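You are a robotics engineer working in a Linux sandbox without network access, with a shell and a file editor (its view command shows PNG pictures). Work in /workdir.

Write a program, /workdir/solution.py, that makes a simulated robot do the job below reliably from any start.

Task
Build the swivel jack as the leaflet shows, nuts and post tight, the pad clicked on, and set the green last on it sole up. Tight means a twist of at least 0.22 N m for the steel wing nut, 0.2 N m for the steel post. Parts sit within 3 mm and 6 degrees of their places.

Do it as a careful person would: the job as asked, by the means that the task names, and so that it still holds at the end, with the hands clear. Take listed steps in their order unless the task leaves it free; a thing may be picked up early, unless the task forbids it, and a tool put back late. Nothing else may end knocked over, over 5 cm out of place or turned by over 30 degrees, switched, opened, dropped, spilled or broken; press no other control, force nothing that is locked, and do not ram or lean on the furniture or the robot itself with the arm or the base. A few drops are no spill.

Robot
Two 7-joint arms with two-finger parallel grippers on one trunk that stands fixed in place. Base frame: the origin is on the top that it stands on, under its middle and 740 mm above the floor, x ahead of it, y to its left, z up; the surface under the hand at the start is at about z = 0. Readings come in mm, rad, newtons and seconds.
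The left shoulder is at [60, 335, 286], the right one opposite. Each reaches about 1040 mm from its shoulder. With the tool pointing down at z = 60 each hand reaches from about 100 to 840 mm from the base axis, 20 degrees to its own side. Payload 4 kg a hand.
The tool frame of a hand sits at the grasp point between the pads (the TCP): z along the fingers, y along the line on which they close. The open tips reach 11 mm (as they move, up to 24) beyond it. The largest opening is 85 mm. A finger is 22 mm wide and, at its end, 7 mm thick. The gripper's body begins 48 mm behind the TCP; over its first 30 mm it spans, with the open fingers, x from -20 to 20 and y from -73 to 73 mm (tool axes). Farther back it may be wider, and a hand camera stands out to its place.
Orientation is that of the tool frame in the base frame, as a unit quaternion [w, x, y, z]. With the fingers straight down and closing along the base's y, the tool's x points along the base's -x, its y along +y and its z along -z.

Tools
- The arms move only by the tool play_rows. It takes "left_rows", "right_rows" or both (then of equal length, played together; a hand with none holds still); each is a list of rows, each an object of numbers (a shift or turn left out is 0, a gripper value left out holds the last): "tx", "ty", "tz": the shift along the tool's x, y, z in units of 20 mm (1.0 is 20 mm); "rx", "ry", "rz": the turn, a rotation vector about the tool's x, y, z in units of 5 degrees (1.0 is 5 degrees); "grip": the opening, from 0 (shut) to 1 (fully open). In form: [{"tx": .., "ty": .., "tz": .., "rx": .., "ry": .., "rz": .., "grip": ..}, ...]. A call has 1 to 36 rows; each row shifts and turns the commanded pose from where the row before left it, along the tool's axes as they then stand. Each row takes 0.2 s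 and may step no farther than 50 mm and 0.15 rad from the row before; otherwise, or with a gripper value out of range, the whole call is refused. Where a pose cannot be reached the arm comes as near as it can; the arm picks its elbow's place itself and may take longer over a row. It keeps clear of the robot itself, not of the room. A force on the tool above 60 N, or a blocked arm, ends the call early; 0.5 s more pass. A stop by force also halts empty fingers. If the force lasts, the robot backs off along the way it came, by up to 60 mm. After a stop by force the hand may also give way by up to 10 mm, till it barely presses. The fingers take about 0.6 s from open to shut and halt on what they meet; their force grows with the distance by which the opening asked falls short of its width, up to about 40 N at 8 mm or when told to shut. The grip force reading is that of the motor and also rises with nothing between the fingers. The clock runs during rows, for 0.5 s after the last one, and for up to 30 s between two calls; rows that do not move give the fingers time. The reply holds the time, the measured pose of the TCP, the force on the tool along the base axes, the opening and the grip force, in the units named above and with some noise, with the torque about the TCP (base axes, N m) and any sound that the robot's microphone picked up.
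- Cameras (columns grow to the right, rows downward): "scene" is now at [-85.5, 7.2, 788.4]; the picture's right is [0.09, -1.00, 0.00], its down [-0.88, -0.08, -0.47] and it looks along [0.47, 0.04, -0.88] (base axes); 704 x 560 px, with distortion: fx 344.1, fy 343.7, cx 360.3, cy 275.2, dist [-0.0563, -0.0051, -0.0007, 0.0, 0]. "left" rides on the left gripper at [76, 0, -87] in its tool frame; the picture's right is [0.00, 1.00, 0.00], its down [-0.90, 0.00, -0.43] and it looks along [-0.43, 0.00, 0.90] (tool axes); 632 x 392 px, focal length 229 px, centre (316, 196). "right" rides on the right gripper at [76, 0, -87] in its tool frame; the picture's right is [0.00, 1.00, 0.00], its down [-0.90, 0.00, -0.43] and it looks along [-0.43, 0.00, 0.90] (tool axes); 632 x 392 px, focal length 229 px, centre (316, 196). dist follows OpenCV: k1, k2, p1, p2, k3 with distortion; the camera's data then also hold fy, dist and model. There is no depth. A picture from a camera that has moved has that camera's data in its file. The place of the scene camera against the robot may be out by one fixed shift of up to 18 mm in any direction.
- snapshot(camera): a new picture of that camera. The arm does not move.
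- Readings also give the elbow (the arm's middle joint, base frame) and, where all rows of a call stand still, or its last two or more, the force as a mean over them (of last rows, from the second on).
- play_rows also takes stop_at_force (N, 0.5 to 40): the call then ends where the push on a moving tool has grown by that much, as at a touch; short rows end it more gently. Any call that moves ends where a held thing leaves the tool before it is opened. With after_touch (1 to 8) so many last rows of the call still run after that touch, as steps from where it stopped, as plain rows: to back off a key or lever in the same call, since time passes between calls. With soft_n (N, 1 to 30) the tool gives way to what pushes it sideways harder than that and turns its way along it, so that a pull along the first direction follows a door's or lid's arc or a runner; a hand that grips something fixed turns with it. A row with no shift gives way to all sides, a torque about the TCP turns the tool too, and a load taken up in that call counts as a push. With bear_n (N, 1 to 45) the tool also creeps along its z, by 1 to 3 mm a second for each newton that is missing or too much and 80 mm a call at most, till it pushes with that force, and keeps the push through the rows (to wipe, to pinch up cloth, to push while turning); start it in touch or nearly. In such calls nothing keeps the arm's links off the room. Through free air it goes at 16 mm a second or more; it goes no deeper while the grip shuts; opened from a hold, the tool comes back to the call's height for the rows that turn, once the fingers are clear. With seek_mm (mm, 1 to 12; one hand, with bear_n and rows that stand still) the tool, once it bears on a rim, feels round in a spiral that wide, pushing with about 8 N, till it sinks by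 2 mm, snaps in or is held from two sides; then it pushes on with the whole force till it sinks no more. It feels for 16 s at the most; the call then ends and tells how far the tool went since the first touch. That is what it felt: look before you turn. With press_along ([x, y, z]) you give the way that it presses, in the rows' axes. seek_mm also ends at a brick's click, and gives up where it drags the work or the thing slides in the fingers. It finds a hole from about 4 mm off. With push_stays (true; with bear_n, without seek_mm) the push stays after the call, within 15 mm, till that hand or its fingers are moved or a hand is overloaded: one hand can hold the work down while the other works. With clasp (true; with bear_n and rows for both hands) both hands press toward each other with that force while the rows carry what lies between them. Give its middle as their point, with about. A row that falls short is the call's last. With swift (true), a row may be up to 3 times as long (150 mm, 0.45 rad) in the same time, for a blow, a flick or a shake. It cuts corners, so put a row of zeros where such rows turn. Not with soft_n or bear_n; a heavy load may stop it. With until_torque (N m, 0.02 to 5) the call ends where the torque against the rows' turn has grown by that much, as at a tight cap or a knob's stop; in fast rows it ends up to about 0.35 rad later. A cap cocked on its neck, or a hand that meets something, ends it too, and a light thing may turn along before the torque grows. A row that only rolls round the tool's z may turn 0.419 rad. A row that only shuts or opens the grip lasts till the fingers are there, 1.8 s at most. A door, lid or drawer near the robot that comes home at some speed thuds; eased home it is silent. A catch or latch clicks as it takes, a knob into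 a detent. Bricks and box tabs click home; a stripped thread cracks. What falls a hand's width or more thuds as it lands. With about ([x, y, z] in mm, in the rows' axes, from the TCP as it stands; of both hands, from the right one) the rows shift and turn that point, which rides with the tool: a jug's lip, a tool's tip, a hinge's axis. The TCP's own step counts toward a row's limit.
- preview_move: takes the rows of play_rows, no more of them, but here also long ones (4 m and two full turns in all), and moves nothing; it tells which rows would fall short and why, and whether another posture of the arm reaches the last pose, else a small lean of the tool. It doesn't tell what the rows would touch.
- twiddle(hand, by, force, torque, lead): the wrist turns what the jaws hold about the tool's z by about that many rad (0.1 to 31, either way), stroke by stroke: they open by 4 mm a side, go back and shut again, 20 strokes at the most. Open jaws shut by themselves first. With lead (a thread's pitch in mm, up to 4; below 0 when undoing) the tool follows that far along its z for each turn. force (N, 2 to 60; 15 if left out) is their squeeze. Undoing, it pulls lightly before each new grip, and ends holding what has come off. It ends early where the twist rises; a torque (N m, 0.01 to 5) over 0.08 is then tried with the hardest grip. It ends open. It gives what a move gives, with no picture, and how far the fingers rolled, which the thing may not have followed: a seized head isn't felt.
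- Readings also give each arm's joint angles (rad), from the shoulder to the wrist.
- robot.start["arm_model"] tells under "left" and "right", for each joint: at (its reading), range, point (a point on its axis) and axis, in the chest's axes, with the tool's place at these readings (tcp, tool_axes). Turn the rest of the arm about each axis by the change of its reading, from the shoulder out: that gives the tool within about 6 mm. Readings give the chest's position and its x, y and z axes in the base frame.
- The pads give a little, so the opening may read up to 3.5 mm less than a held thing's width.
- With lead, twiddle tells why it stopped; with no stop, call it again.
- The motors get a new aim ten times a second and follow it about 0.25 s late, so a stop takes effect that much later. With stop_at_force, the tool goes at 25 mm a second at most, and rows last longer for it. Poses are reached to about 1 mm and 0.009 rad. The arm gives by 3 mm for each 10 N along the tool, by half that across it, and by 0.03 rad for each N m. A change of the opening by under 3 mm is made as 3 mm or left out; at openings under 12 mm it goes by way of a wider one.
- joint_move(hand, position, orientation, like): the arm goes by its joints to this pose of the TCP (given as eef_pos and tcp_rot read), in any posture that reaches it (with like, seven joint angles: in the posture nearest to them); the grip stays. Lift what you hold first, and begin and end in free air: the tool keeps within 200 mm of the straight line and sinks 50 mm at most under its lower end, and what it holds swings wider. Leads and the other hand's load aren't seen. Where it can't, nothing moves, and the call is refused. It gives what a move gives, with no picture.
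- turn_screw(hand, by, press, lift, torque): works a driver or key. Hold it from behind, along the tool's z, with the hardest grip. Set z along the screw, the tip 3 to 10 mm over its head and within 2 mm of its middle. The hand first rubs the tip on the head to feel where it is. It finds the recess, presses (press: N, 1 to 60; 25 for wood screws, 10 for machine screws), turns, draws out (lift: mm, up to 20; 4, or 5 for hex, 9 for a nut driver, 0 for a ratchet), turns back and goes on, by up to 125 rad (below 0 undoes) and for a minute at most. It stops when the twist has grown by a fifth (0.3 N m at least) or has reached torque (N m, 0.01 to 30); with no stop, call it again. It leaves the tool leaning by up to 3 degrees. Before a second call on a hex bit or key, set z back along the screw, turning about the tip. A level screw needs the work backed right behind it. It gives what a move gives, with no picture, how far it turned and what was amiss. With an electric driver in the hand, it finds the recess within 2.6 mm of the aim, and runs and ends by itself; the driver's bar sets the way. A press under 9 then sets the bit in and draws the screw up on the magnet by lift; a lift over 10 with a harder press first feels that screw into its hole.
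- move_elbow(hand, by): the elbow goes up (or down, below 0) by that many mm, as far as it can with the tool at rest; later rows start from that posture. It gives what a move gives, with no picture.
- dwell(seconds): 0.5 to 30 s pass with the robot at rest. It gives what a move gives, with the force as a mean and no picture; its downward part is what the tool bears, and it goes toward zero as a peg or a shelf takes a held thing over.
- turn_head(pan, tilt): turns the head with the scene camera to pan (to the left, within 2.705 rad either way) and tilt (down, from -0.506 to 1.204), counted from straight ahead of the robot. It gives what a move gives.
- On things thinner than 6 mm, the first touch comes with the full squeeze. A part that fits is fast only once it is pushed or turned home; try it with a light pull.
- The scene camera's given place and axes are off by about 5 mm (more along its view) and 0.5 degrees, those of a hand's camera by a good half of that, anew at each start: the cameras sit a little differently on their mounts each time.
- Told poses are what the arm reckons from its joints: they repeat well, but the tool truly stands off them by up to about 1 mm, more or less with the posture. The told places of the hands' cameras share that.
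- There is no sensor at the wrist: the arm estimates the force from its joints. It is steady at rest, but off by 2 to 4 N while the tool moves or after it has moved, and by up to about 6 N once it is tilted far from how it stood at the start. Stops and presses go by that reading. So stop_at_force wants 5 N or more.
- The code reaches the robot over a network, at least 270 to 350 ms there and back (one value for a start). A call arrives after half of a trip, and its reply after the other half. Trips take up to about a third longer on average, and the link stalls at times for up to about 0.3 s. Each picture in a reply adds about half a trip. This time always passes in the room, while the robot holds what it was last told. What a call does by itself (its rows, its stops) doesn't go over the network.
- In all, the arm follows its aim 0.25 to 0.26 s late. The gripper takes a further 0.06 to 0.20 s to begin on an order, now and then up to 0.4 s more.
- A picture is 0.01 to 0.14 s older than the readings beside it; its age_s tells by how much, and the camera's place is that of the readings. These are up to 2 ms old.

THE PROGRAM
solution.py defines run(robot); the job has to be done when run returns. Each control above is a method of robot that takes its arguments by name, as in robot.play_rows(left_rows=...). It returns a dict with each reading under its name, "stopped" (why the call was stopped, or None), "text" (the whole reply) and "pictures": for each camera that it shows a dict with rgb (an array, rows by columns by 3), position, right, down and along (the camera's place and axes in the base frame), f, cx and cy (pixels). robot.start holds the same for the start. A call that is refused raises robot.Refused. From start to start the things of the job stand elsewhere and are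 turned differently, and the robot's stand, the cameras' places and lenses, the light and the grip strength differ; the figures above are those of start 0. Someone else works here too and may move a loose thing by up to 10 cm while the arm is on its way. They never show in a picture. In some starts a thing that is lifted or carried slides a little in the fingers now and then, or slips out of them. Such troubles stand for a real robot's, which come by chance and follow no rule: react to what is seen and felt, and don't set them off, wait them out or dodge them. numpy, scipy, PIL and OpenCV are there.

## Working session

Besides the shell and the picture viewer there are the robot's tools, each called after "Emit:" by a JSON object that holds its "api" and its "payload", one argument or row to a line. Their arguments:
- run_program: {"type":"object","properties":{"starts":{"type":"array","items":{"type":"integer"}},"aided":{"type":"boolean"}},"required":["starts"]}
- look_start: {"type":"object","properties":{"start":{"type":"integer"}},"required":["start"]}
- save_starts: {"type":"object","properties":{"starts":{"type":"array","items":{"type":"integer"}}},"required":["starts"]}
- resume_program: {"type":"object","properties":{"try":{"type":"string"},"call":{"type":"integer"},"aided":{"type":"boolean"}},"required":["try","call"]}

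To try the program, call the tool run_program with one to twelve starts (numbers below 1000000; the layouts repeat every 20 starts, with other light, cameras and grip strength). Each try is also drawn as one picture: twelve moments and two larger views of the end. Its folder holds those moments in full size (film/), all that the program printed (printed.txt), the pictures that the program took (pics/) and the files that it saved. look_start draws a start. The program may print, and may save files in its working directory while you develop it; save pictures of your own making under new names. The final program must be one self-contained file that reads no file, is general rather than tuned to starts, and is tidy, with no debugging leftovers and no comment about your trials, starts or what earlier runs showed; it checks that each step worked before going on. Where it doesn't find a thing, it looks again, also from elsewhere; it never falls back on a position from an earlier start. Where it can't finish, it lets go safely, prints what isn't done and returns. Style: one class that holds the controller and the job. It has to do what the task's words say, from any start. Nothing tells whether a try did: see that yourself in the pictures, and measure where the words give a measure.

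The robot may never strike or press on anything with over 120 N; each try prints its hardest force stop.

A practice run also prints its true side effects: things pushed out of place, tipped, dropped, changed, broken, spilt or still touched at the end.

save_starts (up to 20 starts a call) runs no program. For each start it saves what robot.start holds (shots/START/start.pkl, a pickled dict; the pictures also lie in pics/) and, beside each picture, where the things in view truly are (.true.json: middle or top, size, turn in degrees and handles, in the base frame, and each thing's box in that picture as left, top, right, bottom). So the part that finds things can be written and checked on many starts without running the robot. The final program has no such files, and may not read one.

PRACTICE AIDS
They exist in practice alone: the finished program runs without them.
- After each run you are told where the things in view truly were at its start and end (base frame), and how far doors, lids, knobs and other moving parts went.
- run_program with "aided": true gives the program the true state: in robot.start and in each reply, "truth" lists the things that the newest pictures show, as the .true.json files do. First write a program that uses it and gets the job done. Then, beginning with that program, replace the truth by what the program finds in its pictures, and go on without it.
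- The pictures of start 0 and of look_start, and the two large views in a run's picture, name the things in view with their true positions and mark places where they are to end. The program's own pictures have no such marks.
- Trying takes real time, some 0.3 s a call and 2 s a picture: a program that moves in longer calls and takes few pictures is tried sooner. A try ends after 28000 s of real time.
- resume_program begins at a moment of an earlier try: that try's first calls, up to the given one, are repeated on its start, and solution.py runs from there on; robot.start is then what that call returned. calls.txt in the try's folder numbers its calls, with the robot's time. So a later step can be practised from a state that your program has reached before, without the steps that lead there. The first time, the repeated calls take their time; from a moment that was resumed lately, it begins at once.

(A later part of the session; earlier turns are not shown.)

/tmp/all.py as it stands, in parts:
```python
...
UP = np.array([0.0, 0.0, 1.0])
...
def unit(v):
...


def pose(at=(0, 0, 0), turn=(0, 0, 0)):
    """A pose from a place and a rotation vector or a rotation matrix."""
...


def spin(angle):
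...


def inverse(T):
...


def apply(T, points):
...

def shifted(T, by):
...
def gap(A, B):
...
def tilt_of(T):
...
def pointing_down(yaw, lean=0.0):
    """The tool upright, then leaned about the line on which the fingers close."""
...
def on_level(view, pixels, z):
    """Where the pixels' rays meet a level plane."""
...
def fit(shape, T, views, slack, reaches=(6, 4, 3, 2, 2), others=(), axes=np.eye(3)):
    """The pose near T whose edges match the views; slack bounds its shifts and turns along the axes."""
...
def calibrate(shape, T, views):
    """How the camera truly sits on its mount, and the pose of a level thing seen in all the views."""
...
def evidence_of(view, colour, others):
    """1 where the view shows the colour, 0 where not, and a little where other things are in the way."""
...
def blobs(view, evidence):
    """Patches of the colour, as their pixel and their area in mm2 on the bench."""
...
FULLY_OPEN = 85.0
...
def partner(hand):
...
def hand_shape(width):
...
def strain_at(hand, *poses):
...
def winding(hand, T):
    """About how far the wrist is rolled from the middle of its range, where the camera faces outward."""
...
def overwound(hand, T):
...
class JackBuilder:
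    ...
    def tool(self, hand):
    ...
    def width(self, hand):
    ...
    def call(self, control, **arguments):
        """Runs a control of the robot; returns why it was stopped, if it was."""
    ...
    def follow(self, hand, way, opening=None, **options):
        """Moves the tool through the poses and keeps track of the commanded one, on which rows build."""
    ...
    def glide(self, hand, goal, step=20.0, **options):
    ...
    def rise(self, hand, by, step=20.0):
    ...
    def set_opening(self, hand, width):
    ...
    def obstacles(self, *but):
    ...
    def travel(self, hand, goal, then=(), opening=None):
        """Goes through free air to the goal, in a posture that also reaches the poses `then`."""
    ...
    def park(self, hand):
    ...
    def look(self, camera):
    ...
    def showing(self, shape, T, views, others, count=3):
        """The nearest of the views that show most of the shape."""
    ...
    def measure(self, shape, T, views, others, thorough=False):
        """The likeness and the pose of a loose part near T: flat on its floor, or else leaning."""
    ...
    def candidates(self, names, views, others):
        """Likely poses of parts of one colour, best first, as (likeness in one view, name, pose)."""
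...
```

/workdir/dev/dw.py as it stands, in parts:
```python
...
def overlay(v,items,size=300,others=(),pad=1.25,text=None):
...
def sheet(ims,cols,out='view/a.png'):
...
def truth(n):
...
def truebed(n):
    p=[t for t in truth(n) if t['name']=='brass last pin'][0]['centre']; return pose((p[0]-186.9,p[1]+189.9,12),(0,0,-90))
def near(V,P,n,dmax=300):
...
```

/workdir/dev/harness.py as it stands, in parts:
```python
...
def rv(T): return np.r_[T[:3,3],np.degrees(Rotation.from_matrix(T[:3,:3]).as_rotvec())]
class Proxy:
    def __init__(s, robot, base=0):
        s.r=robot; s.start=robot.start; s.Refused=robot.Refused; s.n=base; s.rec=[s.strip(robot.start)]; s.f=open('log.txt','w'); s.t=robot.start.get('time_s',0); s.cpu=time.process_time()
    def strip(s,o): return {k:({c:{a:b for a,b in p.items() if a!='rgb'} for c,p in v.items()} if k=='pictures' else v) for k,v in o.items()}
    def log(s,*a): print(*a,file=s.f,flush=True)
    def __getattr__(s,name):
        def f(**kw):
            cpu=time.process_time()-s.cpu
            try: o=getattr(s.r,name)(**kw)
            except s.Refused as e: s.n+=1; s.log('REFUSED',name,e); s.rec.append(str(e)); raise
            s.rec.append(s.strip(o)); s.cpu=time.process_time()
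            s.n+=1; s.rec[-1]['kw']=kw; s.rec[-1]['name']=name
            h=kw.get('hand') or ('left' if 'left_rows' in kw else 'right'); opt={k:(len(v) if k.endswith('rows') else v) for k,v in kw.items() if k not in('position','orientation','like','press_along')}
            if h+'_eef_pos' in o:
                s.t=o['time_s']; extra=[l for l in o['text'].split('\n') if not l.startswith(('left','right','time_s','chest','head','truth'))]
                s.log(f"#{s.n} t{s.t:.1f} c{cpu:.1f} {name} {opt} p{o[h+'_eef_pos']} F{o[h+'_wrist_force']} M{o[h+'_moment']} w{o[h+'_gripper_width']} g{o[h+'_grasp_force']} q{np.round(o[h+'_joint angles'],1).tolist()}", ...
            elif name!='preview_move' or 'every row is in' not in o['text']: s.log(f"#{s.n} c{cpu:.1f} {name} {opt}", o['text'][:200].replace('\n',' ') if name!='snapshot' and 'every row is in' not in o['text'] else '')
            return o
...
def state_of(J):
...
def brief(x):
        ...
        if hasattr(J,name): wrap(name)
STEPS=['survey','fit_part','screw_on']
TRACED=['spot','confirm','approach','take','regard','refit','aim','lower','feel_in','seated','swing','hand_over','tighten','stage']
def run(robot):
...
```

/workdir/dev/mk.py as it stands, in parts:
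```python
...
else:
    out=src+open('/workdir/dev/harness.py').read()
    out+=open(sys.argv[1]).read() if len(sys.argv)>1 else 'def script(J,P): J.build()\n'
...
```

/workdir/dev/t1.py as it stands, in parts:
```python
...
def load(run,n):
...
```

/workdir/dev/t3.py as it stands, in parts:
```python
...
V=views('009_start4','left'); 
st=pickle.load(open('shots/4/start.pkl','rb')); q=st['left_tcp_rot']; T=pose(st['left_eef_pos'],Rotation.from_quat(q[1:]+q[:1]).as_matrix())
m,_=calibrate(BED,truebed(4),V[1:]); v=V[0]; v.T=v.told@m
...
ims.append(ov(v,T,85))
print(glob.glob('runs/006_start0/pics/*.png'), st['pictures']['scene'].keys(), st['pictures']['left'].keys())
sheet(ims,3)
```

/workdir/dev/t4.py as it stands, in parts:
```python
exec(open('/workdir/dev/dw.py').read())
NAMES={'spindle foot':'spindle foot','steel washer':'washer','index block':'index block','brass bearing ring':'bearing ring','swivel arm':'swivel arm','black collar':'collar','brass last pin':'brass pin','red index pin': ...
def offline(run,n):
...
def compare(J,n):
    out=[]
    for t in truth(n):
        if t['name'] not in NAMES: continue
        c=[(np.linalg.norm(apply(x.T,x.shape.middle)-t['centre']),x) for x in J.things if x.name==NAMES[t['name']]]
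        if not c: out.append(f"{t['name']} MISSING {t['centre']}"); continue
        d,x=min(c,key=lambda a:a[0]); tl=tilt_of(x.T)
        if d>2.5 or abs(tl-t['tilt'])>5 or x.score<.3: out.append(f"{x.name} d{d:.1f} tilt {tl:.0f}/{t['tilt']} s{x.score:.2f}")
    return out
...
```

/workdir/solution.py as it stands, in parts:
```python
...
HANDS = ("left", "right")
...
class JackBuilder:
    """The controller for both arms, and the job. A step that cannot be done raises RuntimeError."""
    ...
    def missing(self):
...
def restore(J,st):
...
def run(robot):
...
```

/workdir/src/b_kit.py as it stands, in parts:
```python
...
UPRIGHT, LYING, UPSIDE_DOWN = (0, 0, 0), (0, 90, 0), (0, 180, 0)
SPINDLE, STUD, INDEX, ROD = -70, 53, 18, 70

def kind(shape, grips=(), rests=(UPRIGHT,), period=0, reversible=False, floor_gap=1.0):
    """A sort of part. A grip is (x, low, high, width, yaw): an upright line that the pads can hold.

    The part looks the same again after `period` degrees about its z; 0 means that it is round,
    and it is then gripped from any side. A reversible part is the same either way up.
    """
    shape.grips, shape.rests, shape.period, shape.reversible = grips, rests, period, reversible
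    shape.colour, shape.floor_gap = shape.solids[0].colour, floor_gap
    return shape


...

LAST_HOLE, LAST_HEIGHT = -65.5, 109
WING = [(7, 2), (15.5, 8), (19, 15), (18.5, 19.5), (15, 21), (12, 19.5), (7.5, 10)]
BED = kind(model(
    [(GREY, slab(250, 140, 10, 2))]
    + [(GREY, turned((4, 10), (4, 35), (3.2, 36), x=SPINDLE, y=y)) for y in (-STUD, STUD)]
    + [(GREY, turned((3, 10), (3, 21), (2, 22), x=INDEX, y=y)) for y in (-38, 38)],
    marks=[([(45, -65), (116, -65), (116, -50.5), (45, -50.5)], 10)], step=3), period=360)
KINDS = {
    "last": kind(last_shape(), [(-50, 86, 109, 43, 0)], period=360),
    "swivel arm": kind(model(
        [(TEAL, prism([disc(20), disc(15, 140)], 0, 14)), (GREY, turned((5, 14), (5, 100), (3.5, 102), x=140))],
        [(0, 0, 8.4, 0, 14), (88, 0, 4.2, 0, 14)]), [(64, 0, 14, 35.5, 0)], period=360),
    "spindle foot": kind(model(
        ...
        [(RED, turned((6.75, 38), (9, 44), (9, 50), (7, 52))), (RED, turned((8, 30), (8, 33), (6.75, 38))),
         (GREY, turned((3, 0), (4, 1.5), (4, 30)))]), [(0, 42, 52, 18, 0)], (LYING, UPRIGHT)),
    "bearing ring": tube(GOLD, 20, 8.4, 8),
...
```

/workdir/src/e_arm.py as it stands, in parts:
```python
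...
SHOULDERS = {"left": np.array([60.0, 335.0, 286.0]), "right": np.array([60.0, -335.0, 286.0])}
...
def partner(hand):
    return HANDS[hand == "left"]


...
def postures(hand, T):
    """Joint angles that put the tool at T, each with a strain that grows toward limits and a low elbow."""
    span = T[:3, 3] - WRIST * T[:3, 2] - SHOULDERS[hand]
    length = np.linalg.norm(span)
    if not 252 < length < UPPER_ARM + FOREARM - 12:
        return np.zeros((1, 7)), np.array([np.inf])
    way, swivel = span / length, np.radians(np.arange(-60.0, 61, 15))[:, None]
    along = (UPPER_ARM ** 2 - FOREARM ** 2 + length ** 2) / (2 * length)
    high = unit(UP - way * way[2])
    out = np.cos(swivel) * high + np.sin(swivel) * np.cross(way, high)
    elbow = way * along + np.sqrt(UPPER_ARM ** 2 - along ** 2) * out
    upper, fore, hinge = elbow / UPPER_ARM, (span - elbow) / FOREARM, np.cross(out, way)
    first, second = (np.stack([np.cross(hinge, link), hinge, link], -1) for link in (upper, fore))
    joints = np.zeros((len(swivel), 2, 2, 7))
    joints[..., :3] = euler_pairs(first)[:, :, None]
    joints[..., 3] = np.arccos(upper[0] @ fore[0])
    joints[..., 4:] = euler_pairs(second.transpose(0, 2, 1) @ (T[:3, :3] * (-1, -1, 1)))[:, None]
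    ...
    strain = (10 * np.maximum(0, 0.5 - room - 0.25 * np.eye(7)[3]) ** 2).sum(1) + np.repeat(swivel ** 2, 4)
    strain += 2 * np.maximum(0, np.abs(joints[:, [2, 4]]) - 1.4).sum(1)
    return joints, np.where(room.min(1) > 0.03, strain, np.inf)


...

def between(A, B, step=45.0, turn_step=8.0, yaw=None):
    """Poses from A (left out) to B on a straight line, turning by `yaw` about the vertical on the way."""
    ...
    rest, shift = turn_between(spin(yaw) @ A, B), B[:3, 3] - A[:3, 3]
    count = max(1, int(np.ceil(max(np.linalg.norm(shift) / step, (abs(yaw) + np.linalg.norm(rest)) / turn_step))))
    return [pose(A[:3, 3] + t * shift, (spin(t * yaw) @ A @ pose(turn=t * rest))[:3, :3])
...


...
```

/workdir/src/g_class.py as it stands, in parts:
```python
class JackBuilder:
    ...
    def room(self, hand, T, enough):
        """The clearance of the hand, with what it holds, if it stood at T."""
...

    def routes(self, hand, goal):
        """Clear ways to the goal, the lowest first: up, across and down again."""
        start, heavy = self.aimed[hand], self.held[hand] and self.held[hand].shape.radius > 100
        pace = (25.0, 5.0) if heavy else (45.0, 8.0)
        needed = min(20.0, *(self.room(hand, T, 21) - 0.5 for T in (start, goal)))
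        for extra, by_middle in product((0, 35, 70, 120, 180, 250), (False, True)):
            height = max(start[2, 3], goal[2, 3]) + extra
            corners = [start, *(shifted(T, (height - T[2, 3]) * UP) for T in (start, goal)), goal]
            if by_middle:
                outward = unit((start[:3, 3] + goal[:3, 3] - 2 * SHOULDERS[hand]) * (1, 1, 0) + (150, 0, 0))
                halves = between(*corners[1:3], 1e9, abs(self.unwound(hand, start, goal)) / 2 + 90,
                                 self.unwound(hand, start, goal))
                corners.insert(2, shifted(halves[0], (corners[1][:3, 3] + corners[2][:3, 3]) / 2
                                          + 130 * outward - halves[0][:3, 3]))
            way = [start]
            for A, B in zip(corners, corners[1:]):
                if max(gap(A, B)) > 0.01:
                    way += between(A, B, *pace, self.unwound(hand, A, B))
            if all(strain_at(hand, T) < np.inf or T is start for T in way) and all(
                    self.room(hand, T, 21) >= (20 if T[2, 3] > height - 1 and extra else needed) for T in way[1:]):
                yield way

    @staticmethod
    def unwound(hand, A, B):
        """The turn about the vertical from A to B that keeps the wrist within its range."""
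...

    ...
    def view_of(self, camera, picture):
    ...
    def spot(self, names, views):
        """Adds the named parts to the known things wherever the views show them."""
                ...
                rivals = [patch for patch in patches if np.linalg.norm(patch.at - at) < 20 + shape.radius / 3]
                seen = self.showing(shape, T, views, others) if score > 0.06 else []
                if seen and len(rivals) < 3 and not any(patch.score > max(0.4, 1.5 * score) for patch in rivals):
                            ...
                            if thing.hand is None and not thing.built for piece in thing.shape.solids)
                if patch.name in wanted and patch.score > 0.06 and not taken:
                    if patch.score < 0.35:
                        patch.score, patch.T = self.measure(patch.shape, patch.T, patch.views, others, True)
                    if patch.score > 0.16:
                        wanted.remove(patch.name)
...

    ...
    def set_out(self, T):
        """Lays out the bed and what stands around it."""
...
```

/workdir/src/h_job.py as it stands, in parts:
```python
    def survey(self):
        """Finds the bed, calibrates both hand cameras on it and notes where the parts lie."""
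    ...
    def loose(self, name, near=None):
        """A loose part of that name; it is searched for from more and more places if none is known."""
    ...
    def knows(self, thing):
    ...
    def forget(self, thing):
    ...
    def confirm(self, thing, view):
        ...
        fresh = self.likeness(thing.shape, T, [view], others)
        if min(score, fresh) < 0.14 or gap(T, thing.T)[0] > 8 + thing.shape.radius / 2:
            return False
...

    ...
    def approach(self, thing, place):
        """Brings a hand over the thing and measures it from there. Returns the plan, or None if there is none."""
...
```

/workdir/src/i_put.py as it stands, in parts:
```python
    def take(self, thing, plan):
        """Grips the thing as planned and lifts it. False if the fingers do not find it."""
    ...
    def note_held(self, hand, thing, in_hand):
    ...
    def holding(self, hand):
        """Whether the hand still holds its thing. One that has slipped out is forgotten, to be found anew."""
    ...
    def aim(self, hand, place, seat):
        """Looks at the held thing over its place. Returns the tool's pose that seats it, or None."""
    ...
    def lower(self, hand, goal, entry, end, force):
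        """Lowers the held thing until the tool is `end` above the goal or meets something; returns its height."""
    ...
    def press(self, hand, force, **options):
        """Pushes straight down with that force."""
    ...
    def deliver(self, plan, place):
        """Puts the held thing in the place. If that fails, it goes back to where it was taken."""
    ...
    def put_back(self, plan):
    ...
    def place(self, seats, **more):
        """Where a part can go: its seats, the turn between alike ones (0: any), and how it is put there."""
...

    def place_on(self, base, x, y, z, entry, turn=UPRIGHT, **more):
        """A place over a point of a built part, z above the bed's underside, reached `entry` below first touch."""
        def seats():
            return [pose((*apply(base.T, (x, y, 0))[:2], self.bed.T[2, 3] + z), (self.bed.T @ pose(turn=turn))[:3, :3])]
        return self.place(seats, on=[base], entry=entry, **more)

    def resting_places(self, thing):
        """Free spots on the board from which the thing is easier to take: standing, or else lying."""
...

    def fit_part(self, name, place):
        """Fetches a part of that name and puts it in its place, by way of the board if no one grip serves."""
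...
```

```bash
cd /workdir; python3 - <<'E'
p='src/i_put.py'; s=open(p).read()
a=s.index("    def fit_part")
s=s[:a]+'''    def fetch(self, name, place, near):
        """Picks up a part of that name in a grip that suits the place, by way of the board if no one grip serves."""
        for _ in range(8):
            thing = self.loose(name, near)
            plan, target = self.approach(thing, place), place
            for spare in self.resting_places(thing) if plan is None else ():
                if plan is None and self.knows(thing):
                    plan, target = self.approach(thing, spare), spare
            if plan is None:
                self.forget(thing)
            elif self.take(thing, plan):
                if target is place:
                    return thing, plan
                self.deliver(plan, target)
            near = apply(thing.T, thing.shape.middle)
        raise RuntimeError(f"the {name} could not be picked up")

    def fit_part(self, name, place):
        """Fetches a part of that name and puts it in its place."""
        near = None
        for _ in range(4):
            thing, plan = self.fetch(name, place, near)
            if self.deliver(plan, place):
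                return thing
            near = apply(thing.T, thing.shape.middle)
        raise RuntimeError(f"the {name} could not be put in its place")

'''
s=s.replace("def place_on(self, base, x, y, z, entry, turn=UPRIGHT, **more):","def place_on(self, base, x, y, z, entry, offset=np.eye(4), **more):")
s=s.replace("(self.bed.T @ pose(turn=turn))[:3, :3])]","self.bed.T[:3, :3]) @ offset]")
open(p,'w').write(s)
E
cat > src/k_build.py <<'E'
    def meeting_place(self):
        """In the air beside the jack, with the last on its side and its sole toward the right hand."""
        at = (420, self.bed.T[1, 3] + 200, 200)
        seats = [pose(at, (-90, 0, 0)) @ spin(yaw) @ pose((45, 0, -55)) for yaw in (0, 180)]
        return self.place(lambda: seats, keyed=360, leans=(0, 12, -12))

    def hand_over(self, plan, place):
        """Passes the last to the other hand, which takes it by the sole. Returns that hand's plan, or None."""
        giver, taker, thing = plan.hand, partner(plan.hand), self.held[plan.hand]
        if not self.travel(giver, plan.seat @ inverse(thing.in_hand)) or not self.holding(giver):
            return None
        views = [self.look(giver)]
        T = fit(thing.shape, self.tool(giver) @ thing.in_hand, views, (3, 3, 3, 3, 3, 3), (8, 6, 4, 3, 2))
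        options = []
        for yaw in (0, 180):
            grip = pose((-40, 0, 14), (0, 0, yaw))
            landing = self.landing(taker, thing, place, grip, WAIST, T @ grip)
            if landing:
                options.append((landing[0] + strain_at(taker, T @ grip) + overwound(taker, T @ grip), grip, landing[1]))
        if not options:
            return None
        _, grip, seat = min(options, key=lambda option: option[0])
        if not self.travel(taker, T @ grip @ pose((0, 0, -80)), [T @ grip], FULLY_OPEN):
            return None
        T = fit(thing.shape, T, [*views, self.look(taker)], (3, 3, 3, 3, 3, 3), (8, 6, 4, 3, 2))
        self.glide(taker, T @ grip, 5, stop_at_force=10)
        self.set_opening(taker, 0)
        if abs(self.width(taker) - WAIST) > 8:
            self.set_opening(taker, FULLY_OPEN)
            self.glide(taker, self.aimed[taker] @ pose((0, 0, -80)))
            return None
        self.held[giver] = None
        self.note_held(taker, thing, inverse(self.tool(taker)) @ T)
        self.set_opening(giver, FULLY_OPEN)
        self.glide(giver, self.aimed[giver] @ pose((0, 0, -70)))
        views = [self.look(giver), self.look(taker)]
        T = fit(thing.shape, T, views, (3, 3, 3, 3, 3, 3), (8, 6, 4, 3, 2))
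        thing.in_hand = inverse(self.tool(taker)) @ T
        self.park(giver)
        return Record(hand=taker, seat=seat, at=None)

    def set_last(self, place):
        near = None
        for _ in range(3):
            thing, plan = self.fetch("last", self.meeting_place(), near)
            turned_over = self.hand_over(plan, place)
            if turned_over and self.deliver(turned_over, place):
                return thing
            if self.holding(plan.hand):
                self.put_back(plan)
            near = apply(thing.T, thing.shape.middle)
        raise RuntimeError("the last could not be set on the jack")

    def build(self):
        self.survey()
E
sed -i 's/^LAST_HOLE, LAST_HEIGHT = -65.5, 109/LAST_HOLE, LAST_HEIGHT, WAIST = -65.5, 109, 57/' src/b_kit.py
python3 - <<'E'
import pickle
p='/workdir/dev/harness.py'; s=open(p).read()
tab={n:[round(x) for x in pickle.load(open(f'/workdir/shots/{n}/start.pkl','rb'))['left_eef_pos']] for n in range(20)}
print(tab)
s=s.replace("STEPS=[","LAYOUTS=%r\ndef layout(P): return min(LAYOUTS,key=lambda n:np.abs(np.array(LAYOUTS[n])-P.start['left_eef_pos']).sum())\nSTEPS=["%tab)
s=s.replace("STEPS=['survey','fit_part','screw_on']","STEPS=['survey','fit_part','set_last']")
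s=s.replace("TRACED=['spot','confirm','approach','take','regard','refit','aim','lower','feel_in','seated','swing','hand_over','tighten','stage']","TRACED=['spot','confirm','approach','take','regard','refit','aim','lower','slide_in','seated','swing','hand_over','screw_on','click_on','put_back','set_down']")
s=s.replace("""not l.startswith(('left','right','time_s','chest','head','truth'))""","""not l.startswith(('left_','right_','left joints','right joints','time_s','chest','head','truth'))""")
s=s.replace("h=kw.get('hand') or ('left' if 'left_rows' in kw else 'right')","h=s.h=kw.get('hand') or ('left' if 'left_rows' in kw else 'right' if 'right_rows' in kw else s.h)").replace("s.r=robot;","s.r=robot; s.h='left';")
s=s.replace("s.log(f\"#{s.n} t{s.t:.1f} c{cpu:.1f} {name} {opt} p","s.log(f\"#{s.n} t{s.t:.0f} c{cpu:.0f} {name if name!='play_rows' else ''} {' '.join(f'{k}={v}' for k,v in opt.items())} p")
s=s.replace("""' '.join(extra)[:330])""","""' '.join(extra).replace("the force on the tool changed by as much as was asked; the commanded pose now lies on the row's line, as far along as the tool got","FORCE")[:330])""")
s=s.replace("elif name!='preview_move' or 'every row is in' not in o['text']: s.log(","elif name=='snapshot': s.pics+=1; s.log(f'#{s.n} c{cpu:.0f} pic{s.pics}')\n            elif 'every row is in' not in o['text']: s.log(").replace("s.r=robot;","s.r=robot; s.pics=0;")
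open(p,'w').write(s)
E
cat > dev/s_exp.py <<'E'
def script(J,P):
    n=layout(P); P.log('layout',n); J.survey(); B=J.bed
    def step(f,*a,**k):
        try: return f(*a,**k)
        except RuntimeError as e: P.log('FAILED',e)
    def roll(h,deg,lead=0,**o):
        k=int(np.ceil(abs(deg)/23)); return J.follow(h,[J.aimed[h]@pose((0,0,lead*deg*i/k/360),(0,0,deg*i/k)) for i in range(1,k+1)],**o)
    def tw(h,place,goal):
        J.lower(h,goal,place.entry,0,6)
        for i in range(3): roll(h,69,bear_n=5); P.log('   height',J.tool(h)[2,3]-goal[2,3])
        for by in (3.2,6.3,31,31,31):
            J.call('twiddle',hand=h,by=by,force=15,torque=0.3,lead=1.25); P.log('   height',J.tool(h)[2,3]-goal[2,3],'yaw',winding(h,J.tool(h))); J.look(h)
            if J.tool(h)[2,3]-goal[2,3]<-2 or 'twist' in J.reading['text'] and by>10 and J.tool(h)[2,3]-goal[2,3]<1: break
        return True
    def own(h,place,goal):
        J.lower(h,goal,place.entry,0,6); w=J.held[h].width
        for i in range(22):
            s=roll(h,180,bear_n=4,until_torque=0.3); P.log('   height',J.tool(h)[2,3]-goal[2,3])
            if s: break
            J.set_opening(h,w+8); roll(h,-180); J.set_opening(h,0)
        return True
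    def click(h,place,goal):
        J.lower(h,goal,place.entry,0,7)
        for f in (12,25,45): J.press(h,f); P.log('   height',J.tool(h)[2,3]-goal[2,3])
        return True
    def deep(h,place,goal): J.lower(h,goal,place.entry,-6,9); return True
    scr=dict(leans=(0,),dislike=lambda h,T:abs(winding(h,T)-100)/60)
    def foot(): return J.fit_part("spindle foot",J.place_on(B,SPINDLE,0,10,26,keyed=180))
    def block(): return step(J.fit_part,"index block",J.place_on(B,INDEX,0,10,12,keyed=180))
    def arm(F):
        step(J.fit_part,"bearing ring",J.place_on(F,0,0,28,39)); return J.fit_part("swivel arm",J.place_on(F,0,0,36,31,keyed=360))
    def last(F): step(J.set_last,J.place_on(F,0,0,86,28,pose((-LAST_HOLE,0,LAST_HEIGHT),(180,0,0)),keyed=360))
    if n==0:
        F=foot(); step(J.fit_part,"washer",J.place_on(B,SPINDLE,53,20,16,drop=3)); step(J.fit_part,"wing nut",J.place_on(B,SPINDLE,53,24,12,fix=tw,**scr))
    if n==1:
        F=foot(); step(J.fit_part,"washer",J.place_on(B,SPINDLE,-53,20,16,drop=3)); step(J.fit_part,"wing nut",J.place_on(B,SPINDLE,-53,24,12,fix=own,**scr))
    if n==5:
        for w,lean in ((22,0),(38,-45),(70,0)):
            T=shifted(pointing_down(180,lean),(*apply(B.T,(90,20,0))[:2],80)); J.travel('left',T,opening=w); low=apply(T,hand_shape(w).corners)[:,2].min()
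            goal=shifted(T,(22-low)*UP); J.lower('left',goal,2,-5,7); P.log('TOUCH',J.tool('left')[2,3]-goal[2,3]); J.call('dwell',seconds=.5); J.rise('left',30)
        th,plan=J.fetch('last',J.meeting_place(),None); pl=J.place_on(B,SPINDLE,0,86,28,pose((-LAST_HOLE,0,LAST_HEIGHT),(180,0,0)),keyed=360); p2=J.hand_over(plan,pl); J.aim(p2.hand,pl,p2.seat); P.log(rv(th.in_hand))
    if n==8:
        block(); F=foot(); A=arm(F); step(J.fit_part,"collar",J.place_on(F,0,0,50,17)); step(J.fit_part,"index pin",J.place_on(A,88,0,20,30))
    if n==3:
        F=foot(); Q=J.fit_part("post",J.place_on(F,0,0,58,9,fix=tw,**scr)); step(J.fit_part,"brass pin",J.place_on(Q,0,0,72,14,fix=deep)); last(F)
    if n==4:
        block(); F=foot(); A=arm(F)
        for name,z,e in (("sleeve",50,88),("spacer",108,30),("spacer",118,20),("saddle",128,10)): S=step(J.fit_part,name,J.place_on(A,140,0,z,e))
        step(J.fit_part,"pad",J.place_on(S,0,0,144,6,fix=click))
E
python3 dev/mk.py dev/s_exp.py
```

```text
{0: [444, 119, 295], 1: [482, 251, 311], 2: [369, 75, 325], 3: [442, 125, 253], 4: [433, 156, 294], 5: [407, 214, 299], 6: [364, 96, 340], 7: [438, 142, 349], 8: [413, 201, 346], 9: [458, -46, 360], 10: [470, 274, 328], 11: [468, 276, 257], 12: [411, 207, 313], 13: [422, 182, 284], 14: [404, 221, 332], 15: [449, 98, 317], 16: [460, -15, 361], 17: [456, 296, 343], 18: [443, 123, 280], 19: [435, 150, 355]}
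```

```bash
cd /workdir; cat > dev/fake.py <<'E'
import sys,os,pickle,glob
os.makedirs('/tmp/fk',exist_ok=True); os.chdir('/tmp/fk')
exec(compile(open('/workdir/solution.py').read(),'/workdir/solution.py','exec'))
class Fake:
    class Refused(Exception): pass
    def __init__(s,n):
        s.start=pickle.load(open(f'/workdir/shots/{n}/start.pkl','rb')); s.r={k:v for k,v in s.start.items() if k!='pictures'}; s.r['text']=''; s.r['stopped']=None
        s.T={h:pose(s.r[h+'_eef_pos'],Rotation.from_quat(np.roll(s.r[h+'_tcp_rot'],-1)).as_matrix()) for h in HANDS}
    def out(s):
        for h in HANDS: s.r[h+'_eef_pos']=s.T[h][:3,3].round(1).tolist(); s.r[h+'_tcp_rot']=np.roll(Rotation.from_matrix(s.T[h][:3,:3]).as_quat(),1).tolist()
        return dict(s.r)
    def play_rows(s,**k):
        for h in HANDS:
            for r in k.get(h+'_rows',()):
                d=np.array([r.get(a,0) for a in ('tx','ty','tz','rx','ry','rz')]); assert np.linalg.norm(d[:3])<=2.5 and (np.linalg.norm(d[3:])<=1.718 or abs(d[5])<4.8 and np.abs(d[3:5]).max()<1e-3),d
                s.T[h]=s.T[h]@pose(d[:3]*20,d[3:]*5); s.r['time_s']+=.2
                if 'grip' in r: s.r[h+'_gripper_width']=r['grip']*85 or (JJ.held[h].width if JJ.held[h] else s.w)
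        s.r['time_s']+=.85; return s.out()
    def preview_move(s,**k): return dict(text='every row is in reach')
    def snapshot(s,camera): return dict(pictures=s.start['pictures'],text='')
    def joint_move(s,hand,position,orientation,like): s.T[hand]=pose(position,Rotation.from_quat(np.roll(orientation,-1)).as_matrix()); return s.out()
    def __getattr__(s,n): return lambda **k: s.out()
fit=lambda shape,T,*a,**k:T
edge_support=lambda *a,**k:.5
def survey(J):
    global JJ; JJ=J; restore(J,pickle.load(open(STATE,'rb'))); print('missing',J.missing())
JackBuilder.survey=survey; JackBuilder.review=lambda *a:None
_take=JackBuilder.take
def take(J,t,p): J.robot.r.w=p.width; r=_take(J,t,p); J.robot.r.w=57; return r
JackBuilder.take=take
STATE=sys.argv[1]
for n in map(int,sys.argv[2:]): print('layout',n); run(Fake(n)); os.system(f'cp log.txt log{n}.txt; grep -E "=====|FAILED|Error|^end|swing" log.txt')
E
python3 dev/fake.py /workdir/runs/010_start0/state_22.pkl 0 1 5 8 3 4 2>&1 | cut -c1-200
```

```text
===== survey  done at call 0 t 0.0
===== fit_part spindle foot done at call 16 t 27.29999999999997
===== fit_part washer done at call 30 t 45.55000000000006
===== fit_part wing nut done at call 71 t 99.85000000000049
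end 71 cpu 1.819976063
===== survey  done at call 0 t 0.0
===== fit_part spindle foot done at call 16 t 25.499999999999975
===== fit_part washer done at call 32 t 50.40000000000012
===== fit_part wing nut done at call 148 t 250.5499999999967
end 148 cpu 2.950867247
===== survey  done at call 0 t 0.0
    swing left [ 274.2  -30.6   80.  -180.     0.     0. ] [] 22 -> True 
TypeError: tuple indices must be integers or slices, not numpy.bool
end 20 cpu 3.151162444
===== survey  done at call 0 t 0.0
===== fit_part index block done at call 16 t 28.899999999999967
===== fit_part spindle foot done at call 30 t 46.55000000000008
===== fit_part bearing ring done at call 45 t 73.25000000000031
===== fit_part swivel arm done at call 59 t 98.50000000000051
===== fit_part collar done at call 73 t 118.95000000000064
TypeError: tuple indices must be integers or slices, not numpy.bool
end 73 cpu 5.570815515
===== survey  done at call 0 t 0.0
===== fit_part spindle foot done at call 16 t 26.099999999999973
===== fit_part post done at call 43 t 47.700000000000074
===== fit_part brass pin done at call 57 t 66.35000000000022
TypeError: tuple indices must be integers or slices, not numpy.bool
end 57 cpu 6.983038159
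===== survey  done at call 0 t 0.0
===== fit_part index block done at call 16 t 28.899999999999967
===== fit_part spindle foot done at call 30 t 46.55000000000008
===== fit_part bearing ring done at call 45 t 73.25000000000031
===== fit_part swivel arm done at call 59 t 98.50000000000051
===== fit_part sleeve done at call 73 t 121.75000000000068
===== fit_part spacer done at call 87 t 140.60000000000034
===== fit_part spacer done at call 101 t 158.4499999999997
===== fit_part saddle done at call 115 t 176.49999999999906
    swing left [ 420.5 -250.9  104.7 -158.5  -83.8    1.8] [[ 420.5 -250.9   39.7 -158.5  -83.8    1.8]] 85.00 -> False 
    swing left [ 420.5 -250.9  104.7 -146.  -103.7    1.7] [[ 420.5 -250.9   39.7 -146.  -103.7    1.7]] 85.00 -> False 
    swing left [ 420.5 -250.9  104.7 -168.2  -62.5    2. ] [[ 420.5 -250.9   39.7 -168.2  -62.5    2. ]] 85.00 -> False 
===== fit_part pad done at call 134 t 203.94999999999806
end 134 cpu 13.41158155
layout 0
missing ['last', 'index pin']
layout 1
missing ['last', 'index pin']
layout 5
missing ['last', 'index pin']
^^^^^^^^^^^^^^^^^^^^^^^^^^^^^^^
  File "/workdir/solution.py", line 1306, in fetch
    thing = self.loose(name, near)
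  File "/workdir/solution.py", line 990, in loose
    hand = HANDS[spot[1] < 150]
           ~~~~~^^^^^^^^^^^^^^^
TypeError: tuple indices must be integers or slices, not numpy.bool

layout 8
missing ['last', 'index pin']
  ~~~~~~~~~~^^^^^^^^^^^^^^^^^^^
  File "/workdir/solution.py", line 1306, in fetch
    thing = self.loose(name, near)
  File "/workdir/solution.py", line 990, in loose
    hand = HANDS[spot[1] < 150]
           ~~~~~^^^^^^^^^^^^^^^
TypeError: tuple indices must be integers or slices, not numpy.bool

layout 3
missing ['last', 'index pin']
^^^^^^^^^^^^^^^^^^^^^^^^^^^^^^^
  File "/workdir/solution.py", line 1306, in fetch
    thing = self.loose(name, near)
  File "/workdir/solution.py", line 990, in loose
    hand = HANDS[spot[1] < 150]
           ~~~~~^^^^^^^^^^^^^^^
TypeError: tuple indices must be integers or slices, not numpy.bool

layout 4
missing ['last', 'index pin']
```

```bash
cd /workdir; python3 - <<'E'
p='src/h_job.py'; s=open(p).read()
s=s.replace("hand = HANDS[spot[1] < 150]",'hand = "left" if spot[1] > 150 else "right"')
s=s.replace("if min(score, fresh) < 0.14 or","if min(score, fresh) < 0.85 * thing.shape.least or")
open(p,'w').write(s)
p='src/g_class.py'; s=open(p).read()
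s=s.replace("if patch.score > 0.16:","if patch.score > patch.shape.least:")
s=s.replace("if score > 0.06 else []","if score > shape.least / 3 else []").replace("patch.score > 0.06 and not taken","patch.score > patch.shape.least / 3 and not taken")
a=s.index("    def routes("); b=s.index("    @staticmethod\n    def unwound")
s=s[:a]+'''    def routes(self, hand, goal):
        """Clear ways to the goal, the lowest first: straight, or else up, across and down again."""
        start, heavy = self.aimed[hand], self.held[hand] and self.held[hand].shape.radius > 100
        pace = (25.0, 5.0) if heavy else (45.0, 8.0)
        at_ends = min(20.0, *(self.room(hand, T, 21) - 0.5 for T in (start, goal)))
        top = max(start[2, 3], goal[2, 3])
        for height, by_middle in product((0, *top + np.array([0, 35, 70, 120, 180, 250])), (False, True)):
            corners = [start, *(shifted(T, max(0, height - T[2, 3]) * UP) for T in (start, goal)), goal]
            if by_middle:
                outward = unit((start[:3, 3] + goal[:3, 3] - 2 * SHOULDERS[hand]) * (1, 1, 0) + (150, 0, 0))
                middle = between(*corners[1:3], yaw=self.unwound(hand, start, goal), count=2)[0]
                corners.insert(2, shifted(middle, 130 * outward))
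            way = [start]
            for A, B in zip(corners, corners[1:]):
                if max(gap(A, B)) > 0.01:
                    way += between(A, B, *pace, self.unwound(hand, A, B))
            if all(strain_at(hand, T) < np.inf and self.room(hand, T, 21) >= min(20, at_ends + min(
                    np.linalg.norm((T - end)[:2, 3]) for end in (start, goal)) / 8) for T in way[1:]):
                yield way

'''+s[b:]
open(p,'w').write(s)
p='src/e_arm.py'; s=open(p).read()
s=s.replace("turn_step=8.0, yaw=None):","turn_step=8.0, yaw=None, count=None):")
s=s.replace("    count = max(1, int(np.ceil(max(np.linalg.norm(shift) / step, (abs(yaw) + np.linalg.norm(rest)) / turn_step))))","    count = count or max(1, np.ceil(max(np.linalg.norm(shift) / step, (abs(yaw) + np.linalg.norm(rest)) / turn_step)))")
s=s.replace("np.abs(joints[:, [2, 4]]) - 1.4).sum(1)","np.abs(joints[:, [2, 4]]) - 1.4).sum(1) + max(0, length - 620) / 70")
s=s.replace('''return HANDS[hand == "left"]''','''return "right" if hand == "left" else "left"''')
open(p,'w').write(s)
p='src/b_kit.py'; s=open(p).read()
s=s.replace("floor_gap=1.0):","floor_gap=1.0, least=0.16):").replace("shape.colour, shape.floor_gap = shape.solids[0].colour, floor_gap","shape.colour, shape.floor_gap, shape.least = shape.solids[0].colour, floor_gap, least")
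s=s.replace("[(-50, 86, 109, 43, 0)], period=360)","[(-50, 86, 109, 43, 0)], period=360, least=0.08)")
s=s.replace("[(0, 42, 52, 18, 0)], (LYING, UPRIGHT))","[(0, 42, 52, 18, 0)], (LYING, UPRIGHT), least=0.1)")
open(p,'w').write(s)
E
cat >> dev/dw.py <<'E'
exec(open('/workdir/dev/harness.py').read())
NAMES={'spindle foot':'spindle foot','steel washer':'washer','index block':'index block','brass bearing ring':'bearing ring','swivel arm':'swivel arm','black collar':'collar','brass last pin':'brass pin','red index pin':'index pin','long toe sleeve':'sleeve','yellow spacer':'spacer','toe saddle':'saddle','green last':'last','steel wing nut':'wing nut','steel post':'post','rubber toe pad':'pad'}
def rdir(run): return glob.glob(f'/workdir/runs/{run}*')[0] if '_start' not in run else '/workdir/runs/'+run
def replay(run,call=None):
    """controller in the saved state at or before `call`, and all views of the run by call number"""
    d=rdir(run); R=pickle.load(open(d+'/replies.pkl','rb')); J=JackBuilder(Record(start=R[0]))
    ns=sorted(int(f.split('_')[-1][:-4]) for f in glob.glob(d+'/state_*.pkl')); base=ns[-1]-len(R)+1
    n=ns[0] if call is None else max([k for k in ns if k<=call] or ns[:1]); restore(J,pickle.load(open(f'{d}/state_{n}.pkl','rb')))
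    snaps=[i for i,r in enumerate(R) if isinstance(r,dict) and i and r.get('name','snapshot' if r.get('pictures') else '')=='snapshot']
    files=sorted(glob.glob(d+'/pics/*.png'))[-len(snaps):] if snaps else []; V={}
    for i,r in enumerate(R):
        if isinstance(r,dict) and 'left_eef_pos' in r: J.reading=r
        if i in snaps:
            f=files[snaps.index(i)]; h=f.split('_')[-1][:-4]; c=dict(r['pictures'][h]); c['rgb']=cam.load(f[:-4])['rgb']; v=J.view_of(h,c); v.rgb=c['rgb']; v.name=f'#{i+base} {h}'; v.hand=h; v.tool=J.tool(h) if h in HANDS else None; v.reading=J.reading; V[i+base]=v
    return J,V
def compare(J,n):
    out=[]
    for t in truth(n):
        if t['name'] not in NAMES: continue
        c=[(np.linalg.norm(apply(x.T,x.shape.middle)-t['centre']),x) for x in J.things if x.name==NAMES[t['name']]]
        if not c: out.append(f"{t['name']} MISSING {t['centre']}"); continue
        d,x=min(c,key=lambda a:a[0]); tl=tilt_of(x.T)
        if d>2.5 or abs(tl-t['tilt'])>5 or x.score<.25: out.append(f"{x.name} d{d:.1f} tilt {tl:.0f}/{t['tilt']} s{x.score:.2f}")
    return out
E
cat > dev/t10.py <<'E'
exec(open('/workdir/dev/dw.py').read())
J,V=replay('010_start0'); V=list(V.values())[:10]
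for h in HANDS:
    r=calibrate(BED,truebed(0),[v for v in V if v.hand==h]); J.mount[h]=r.mount
J.set_out(r.T); J.spot(J.missing(),V); print(J.missing(),compare(J,0))
for t in J.things: print(brief(t))
st=pickle.load(open('runs/010_start0/state_22.pkl','rb')); st.update(state_of(J)); 
T=pose((484,-180,0)); 
if 'index pin' in J.missing(): J.things.append(Record(name='index pin',shape=KINDS['index pin'],T=T,score=.3,hand=None,built=False))
pickle.dump(state_of(J),open('/tmp/state0.pkl','wb'))
sheet([overlay(v,[(KINDS['index pin'],T)],300,pad=2) for v in near(V,T[:3,3]+30*UP,4,500)],4)
E
rm view/a.png; python3 dev/t10.py; python3 dev/mk.py dev/s_exp.py; python3 dev/fake.py /tmp/state0.pkl 5 8 3 4 2>&1 | cut -c1-200
```

```text
['last', 'index pin'] ['red index pin MISSING [484.0, -180.0, 26.0]', 'green last MISSING [441.0, 410.0, 66.0]']
<bed [251.5  62.9  12.   -0.    0.  -89.9] s0.00>
<swivel arm [416.3 104.6  11.7  -0.   -0.4 105.3] s0.44>
<spindle foot [253.3 258.1  12.   -0.   -0.   90.1] s0.43>
<saddle [447.4 -74.5  12.   -0.   -0.    0. ] s0.42>
<pad [ 419.  -251.1   12.    -0.    -0.    -5.3] s0.50>
<spacer [ 233.5 -118.4   12.    -0.    -0.    -3.9] s0.62>
<spacer [ 334.6 -100.3   12.     0.    -0.     0.8] s0.60>
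<bearing ring [ 174.5 -301.2   12.     0.    -0.     1. ] s0.50>
<brass pin [ 438.3 -127.3   12.    -0.     0.     1.3] s0.34>
<sleeve [ 491.6 -234.7   -0.    -0.    -0.    -2.6] s0.65>
<collar [ 276.3 -253.3   12.     0.     0.     6.7] s0.51>
<post [129.2 -88.1  -0.   -0.    0.   -1.8] s0.49>
<wing nut [ 351.  -341.3   20.6   47.8  -95.3  -95.3] s0.46>
<washer [273.9 435.1  20.    0.   -0.    1.2] s0.45>
<washer [223.9 435.   20.    0.    0.    1.1] s0.40>
<wing nut [ 183.2 -111.9   20.6    3.4  125.7  125.7] s0.39>
<index block [285.  389.   12.    0.    0.   84.5] s0.33>
===== survey  done at call 0 t 0.0
end 67 cpu 1.494403674
===== survey  done at call 0 t 0.0
===== fit_part index block done at call 16 t 27.29999999999997
===== fit_part spindle foot done at call 30 t 44.350000000000044
===== fit_part bearing ring done at call 45 t 70.45000000000029
===== fit_part swivel arm done at call 60 t 96.35000000000048
===== fit_part collar done at call 74 t 116.80000000000061
===== fit_part index pin done at call 90 t 139.90000000000026
end 90 cpu 6.162201406
===== survey  done at call 0 t 0.0
===== fit_part spindle foot done at call 16 t 24.49999999999998
    swing right [ 129.2  -88.1   90.9    0.  -180.     0. ] [[ 129.2  -88.1   25.9    0.  -180.     0. ]] 85.00 -> True 
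    swing right [251.4 132.9 145.   23.4 178.5  -0. ] [[251.4 132.9  96.   23.4 178.5  -0. ]] None -> True 
===== fit_part post done at call 48 t 49.45000000000009
===== fit_part brass pin done at call 62 t 67.70000000000023
===== set_last . done at call 118 t 150.84999999999985
end 118 cpu 9.017644435
===== survey  done at call 0 t 0.0
===== fit_part index block done at call 16 t 27.499999999999968
===== fit_part spindle foot done at call 30 t 44.55000000000005
===== fit_part bearing ring done at call 45 t 70.65000000000029
===== fit_part swivel arm done at call 60 t 96.55000000000048
===== fit_part sleeve done at call 74 t 119.00000000000064
===== fit_part spacer done at call 88 t 137.45000000000036
===== fit_part spacer done at call 102 t 155.6999999999997
===== fit_part saddle done at call 116 t 173.1499999999991
===== fit_part pad done at call 135 t 198.7999999999982
end 135 cpu 16.719505473
layout 5
missing ['last']
layout 8
missing ['last']
layout 3
missing ['last']
layout 4
missing ['last']
```

View /workdir/view/a.png

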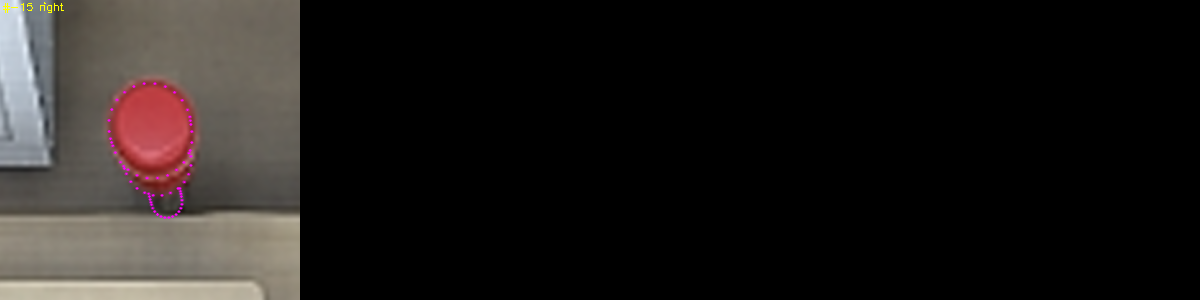

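```bash
cd /workdir; cat > dev/t11.py <<'E'
exec(open('/workdir/dev/dw.py').read())
J,V=replay('010_start0'); V=list(V.values())[:10]
for h in HANDS:
    r=calibrate(BED,truebed(0),[v for v in V if v.hand==h]); J.mount[h]=r.mount
J.set_out(r.T); ims=[]
for name in ('last','index pin'):
    sh=KINDS[name]
    for v in V:
        ev=evidence_of(v,sh.colour,J.obstacles()); print(name,v.name,[(on_level(v,p,20).round(),round(a)) for p,a in blobs(v,ev) if a>50])
    for sc,_,T in J.candidates([name],V,J.obstacles()):
        seen=J.showing(sh,T,V,J.obstacles()); print(sc,rv(T),len(seen),J.measure(sh,T,seen,J.obstacles())[0] if seen else None)
pal=np.array([[160,190,210],[128,128,128],[140,140,0],[0,200,0],[0,220,255],[30,60,120],[0,0,255]],'u1')
sheet([x for v in (V[0],V[5],V[6]) for x in (v.rgb[:,:,::-1],np.where(v.free[...,None],pal[v.colours],0).astype('u1'))],2)
E
rm view/a.png; python3 dev/t11.py
```

```text
last #-15 right []
last #-12 right [(array([-184., -472.,   20.]), 828)]
last #-9 right []
last #-6 right []
last #-3 right []
last #2 left []
last #5 left [(array([ -82., -246.,   20.]), 130)]
last #8 left []
last #11 left [(array([466., 351.,  20.]), 5065)]
last #14 left []
index pin #-15 right [(array([ 499., -179.,   20.]), 172)]
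index pin #-12 right []
index pin #-9 right []
index pin #-6 right []
index pin #-3 right []
index pin #2 left []
index pin #5 left []
index pin #8 left []
index pin #11 left [(array([ 494., -198.,   20.]), 366)]
index pin #14 left []
0.07788840075881888 [ 479.6 -169.    14.5   45.2   81.5  -45.2] 2 0.03298773464859377
0.06441640789940678 [ 470.5 -175.3   16.    29.4   86.5  -29.4] 2 0.029835766739833965
```

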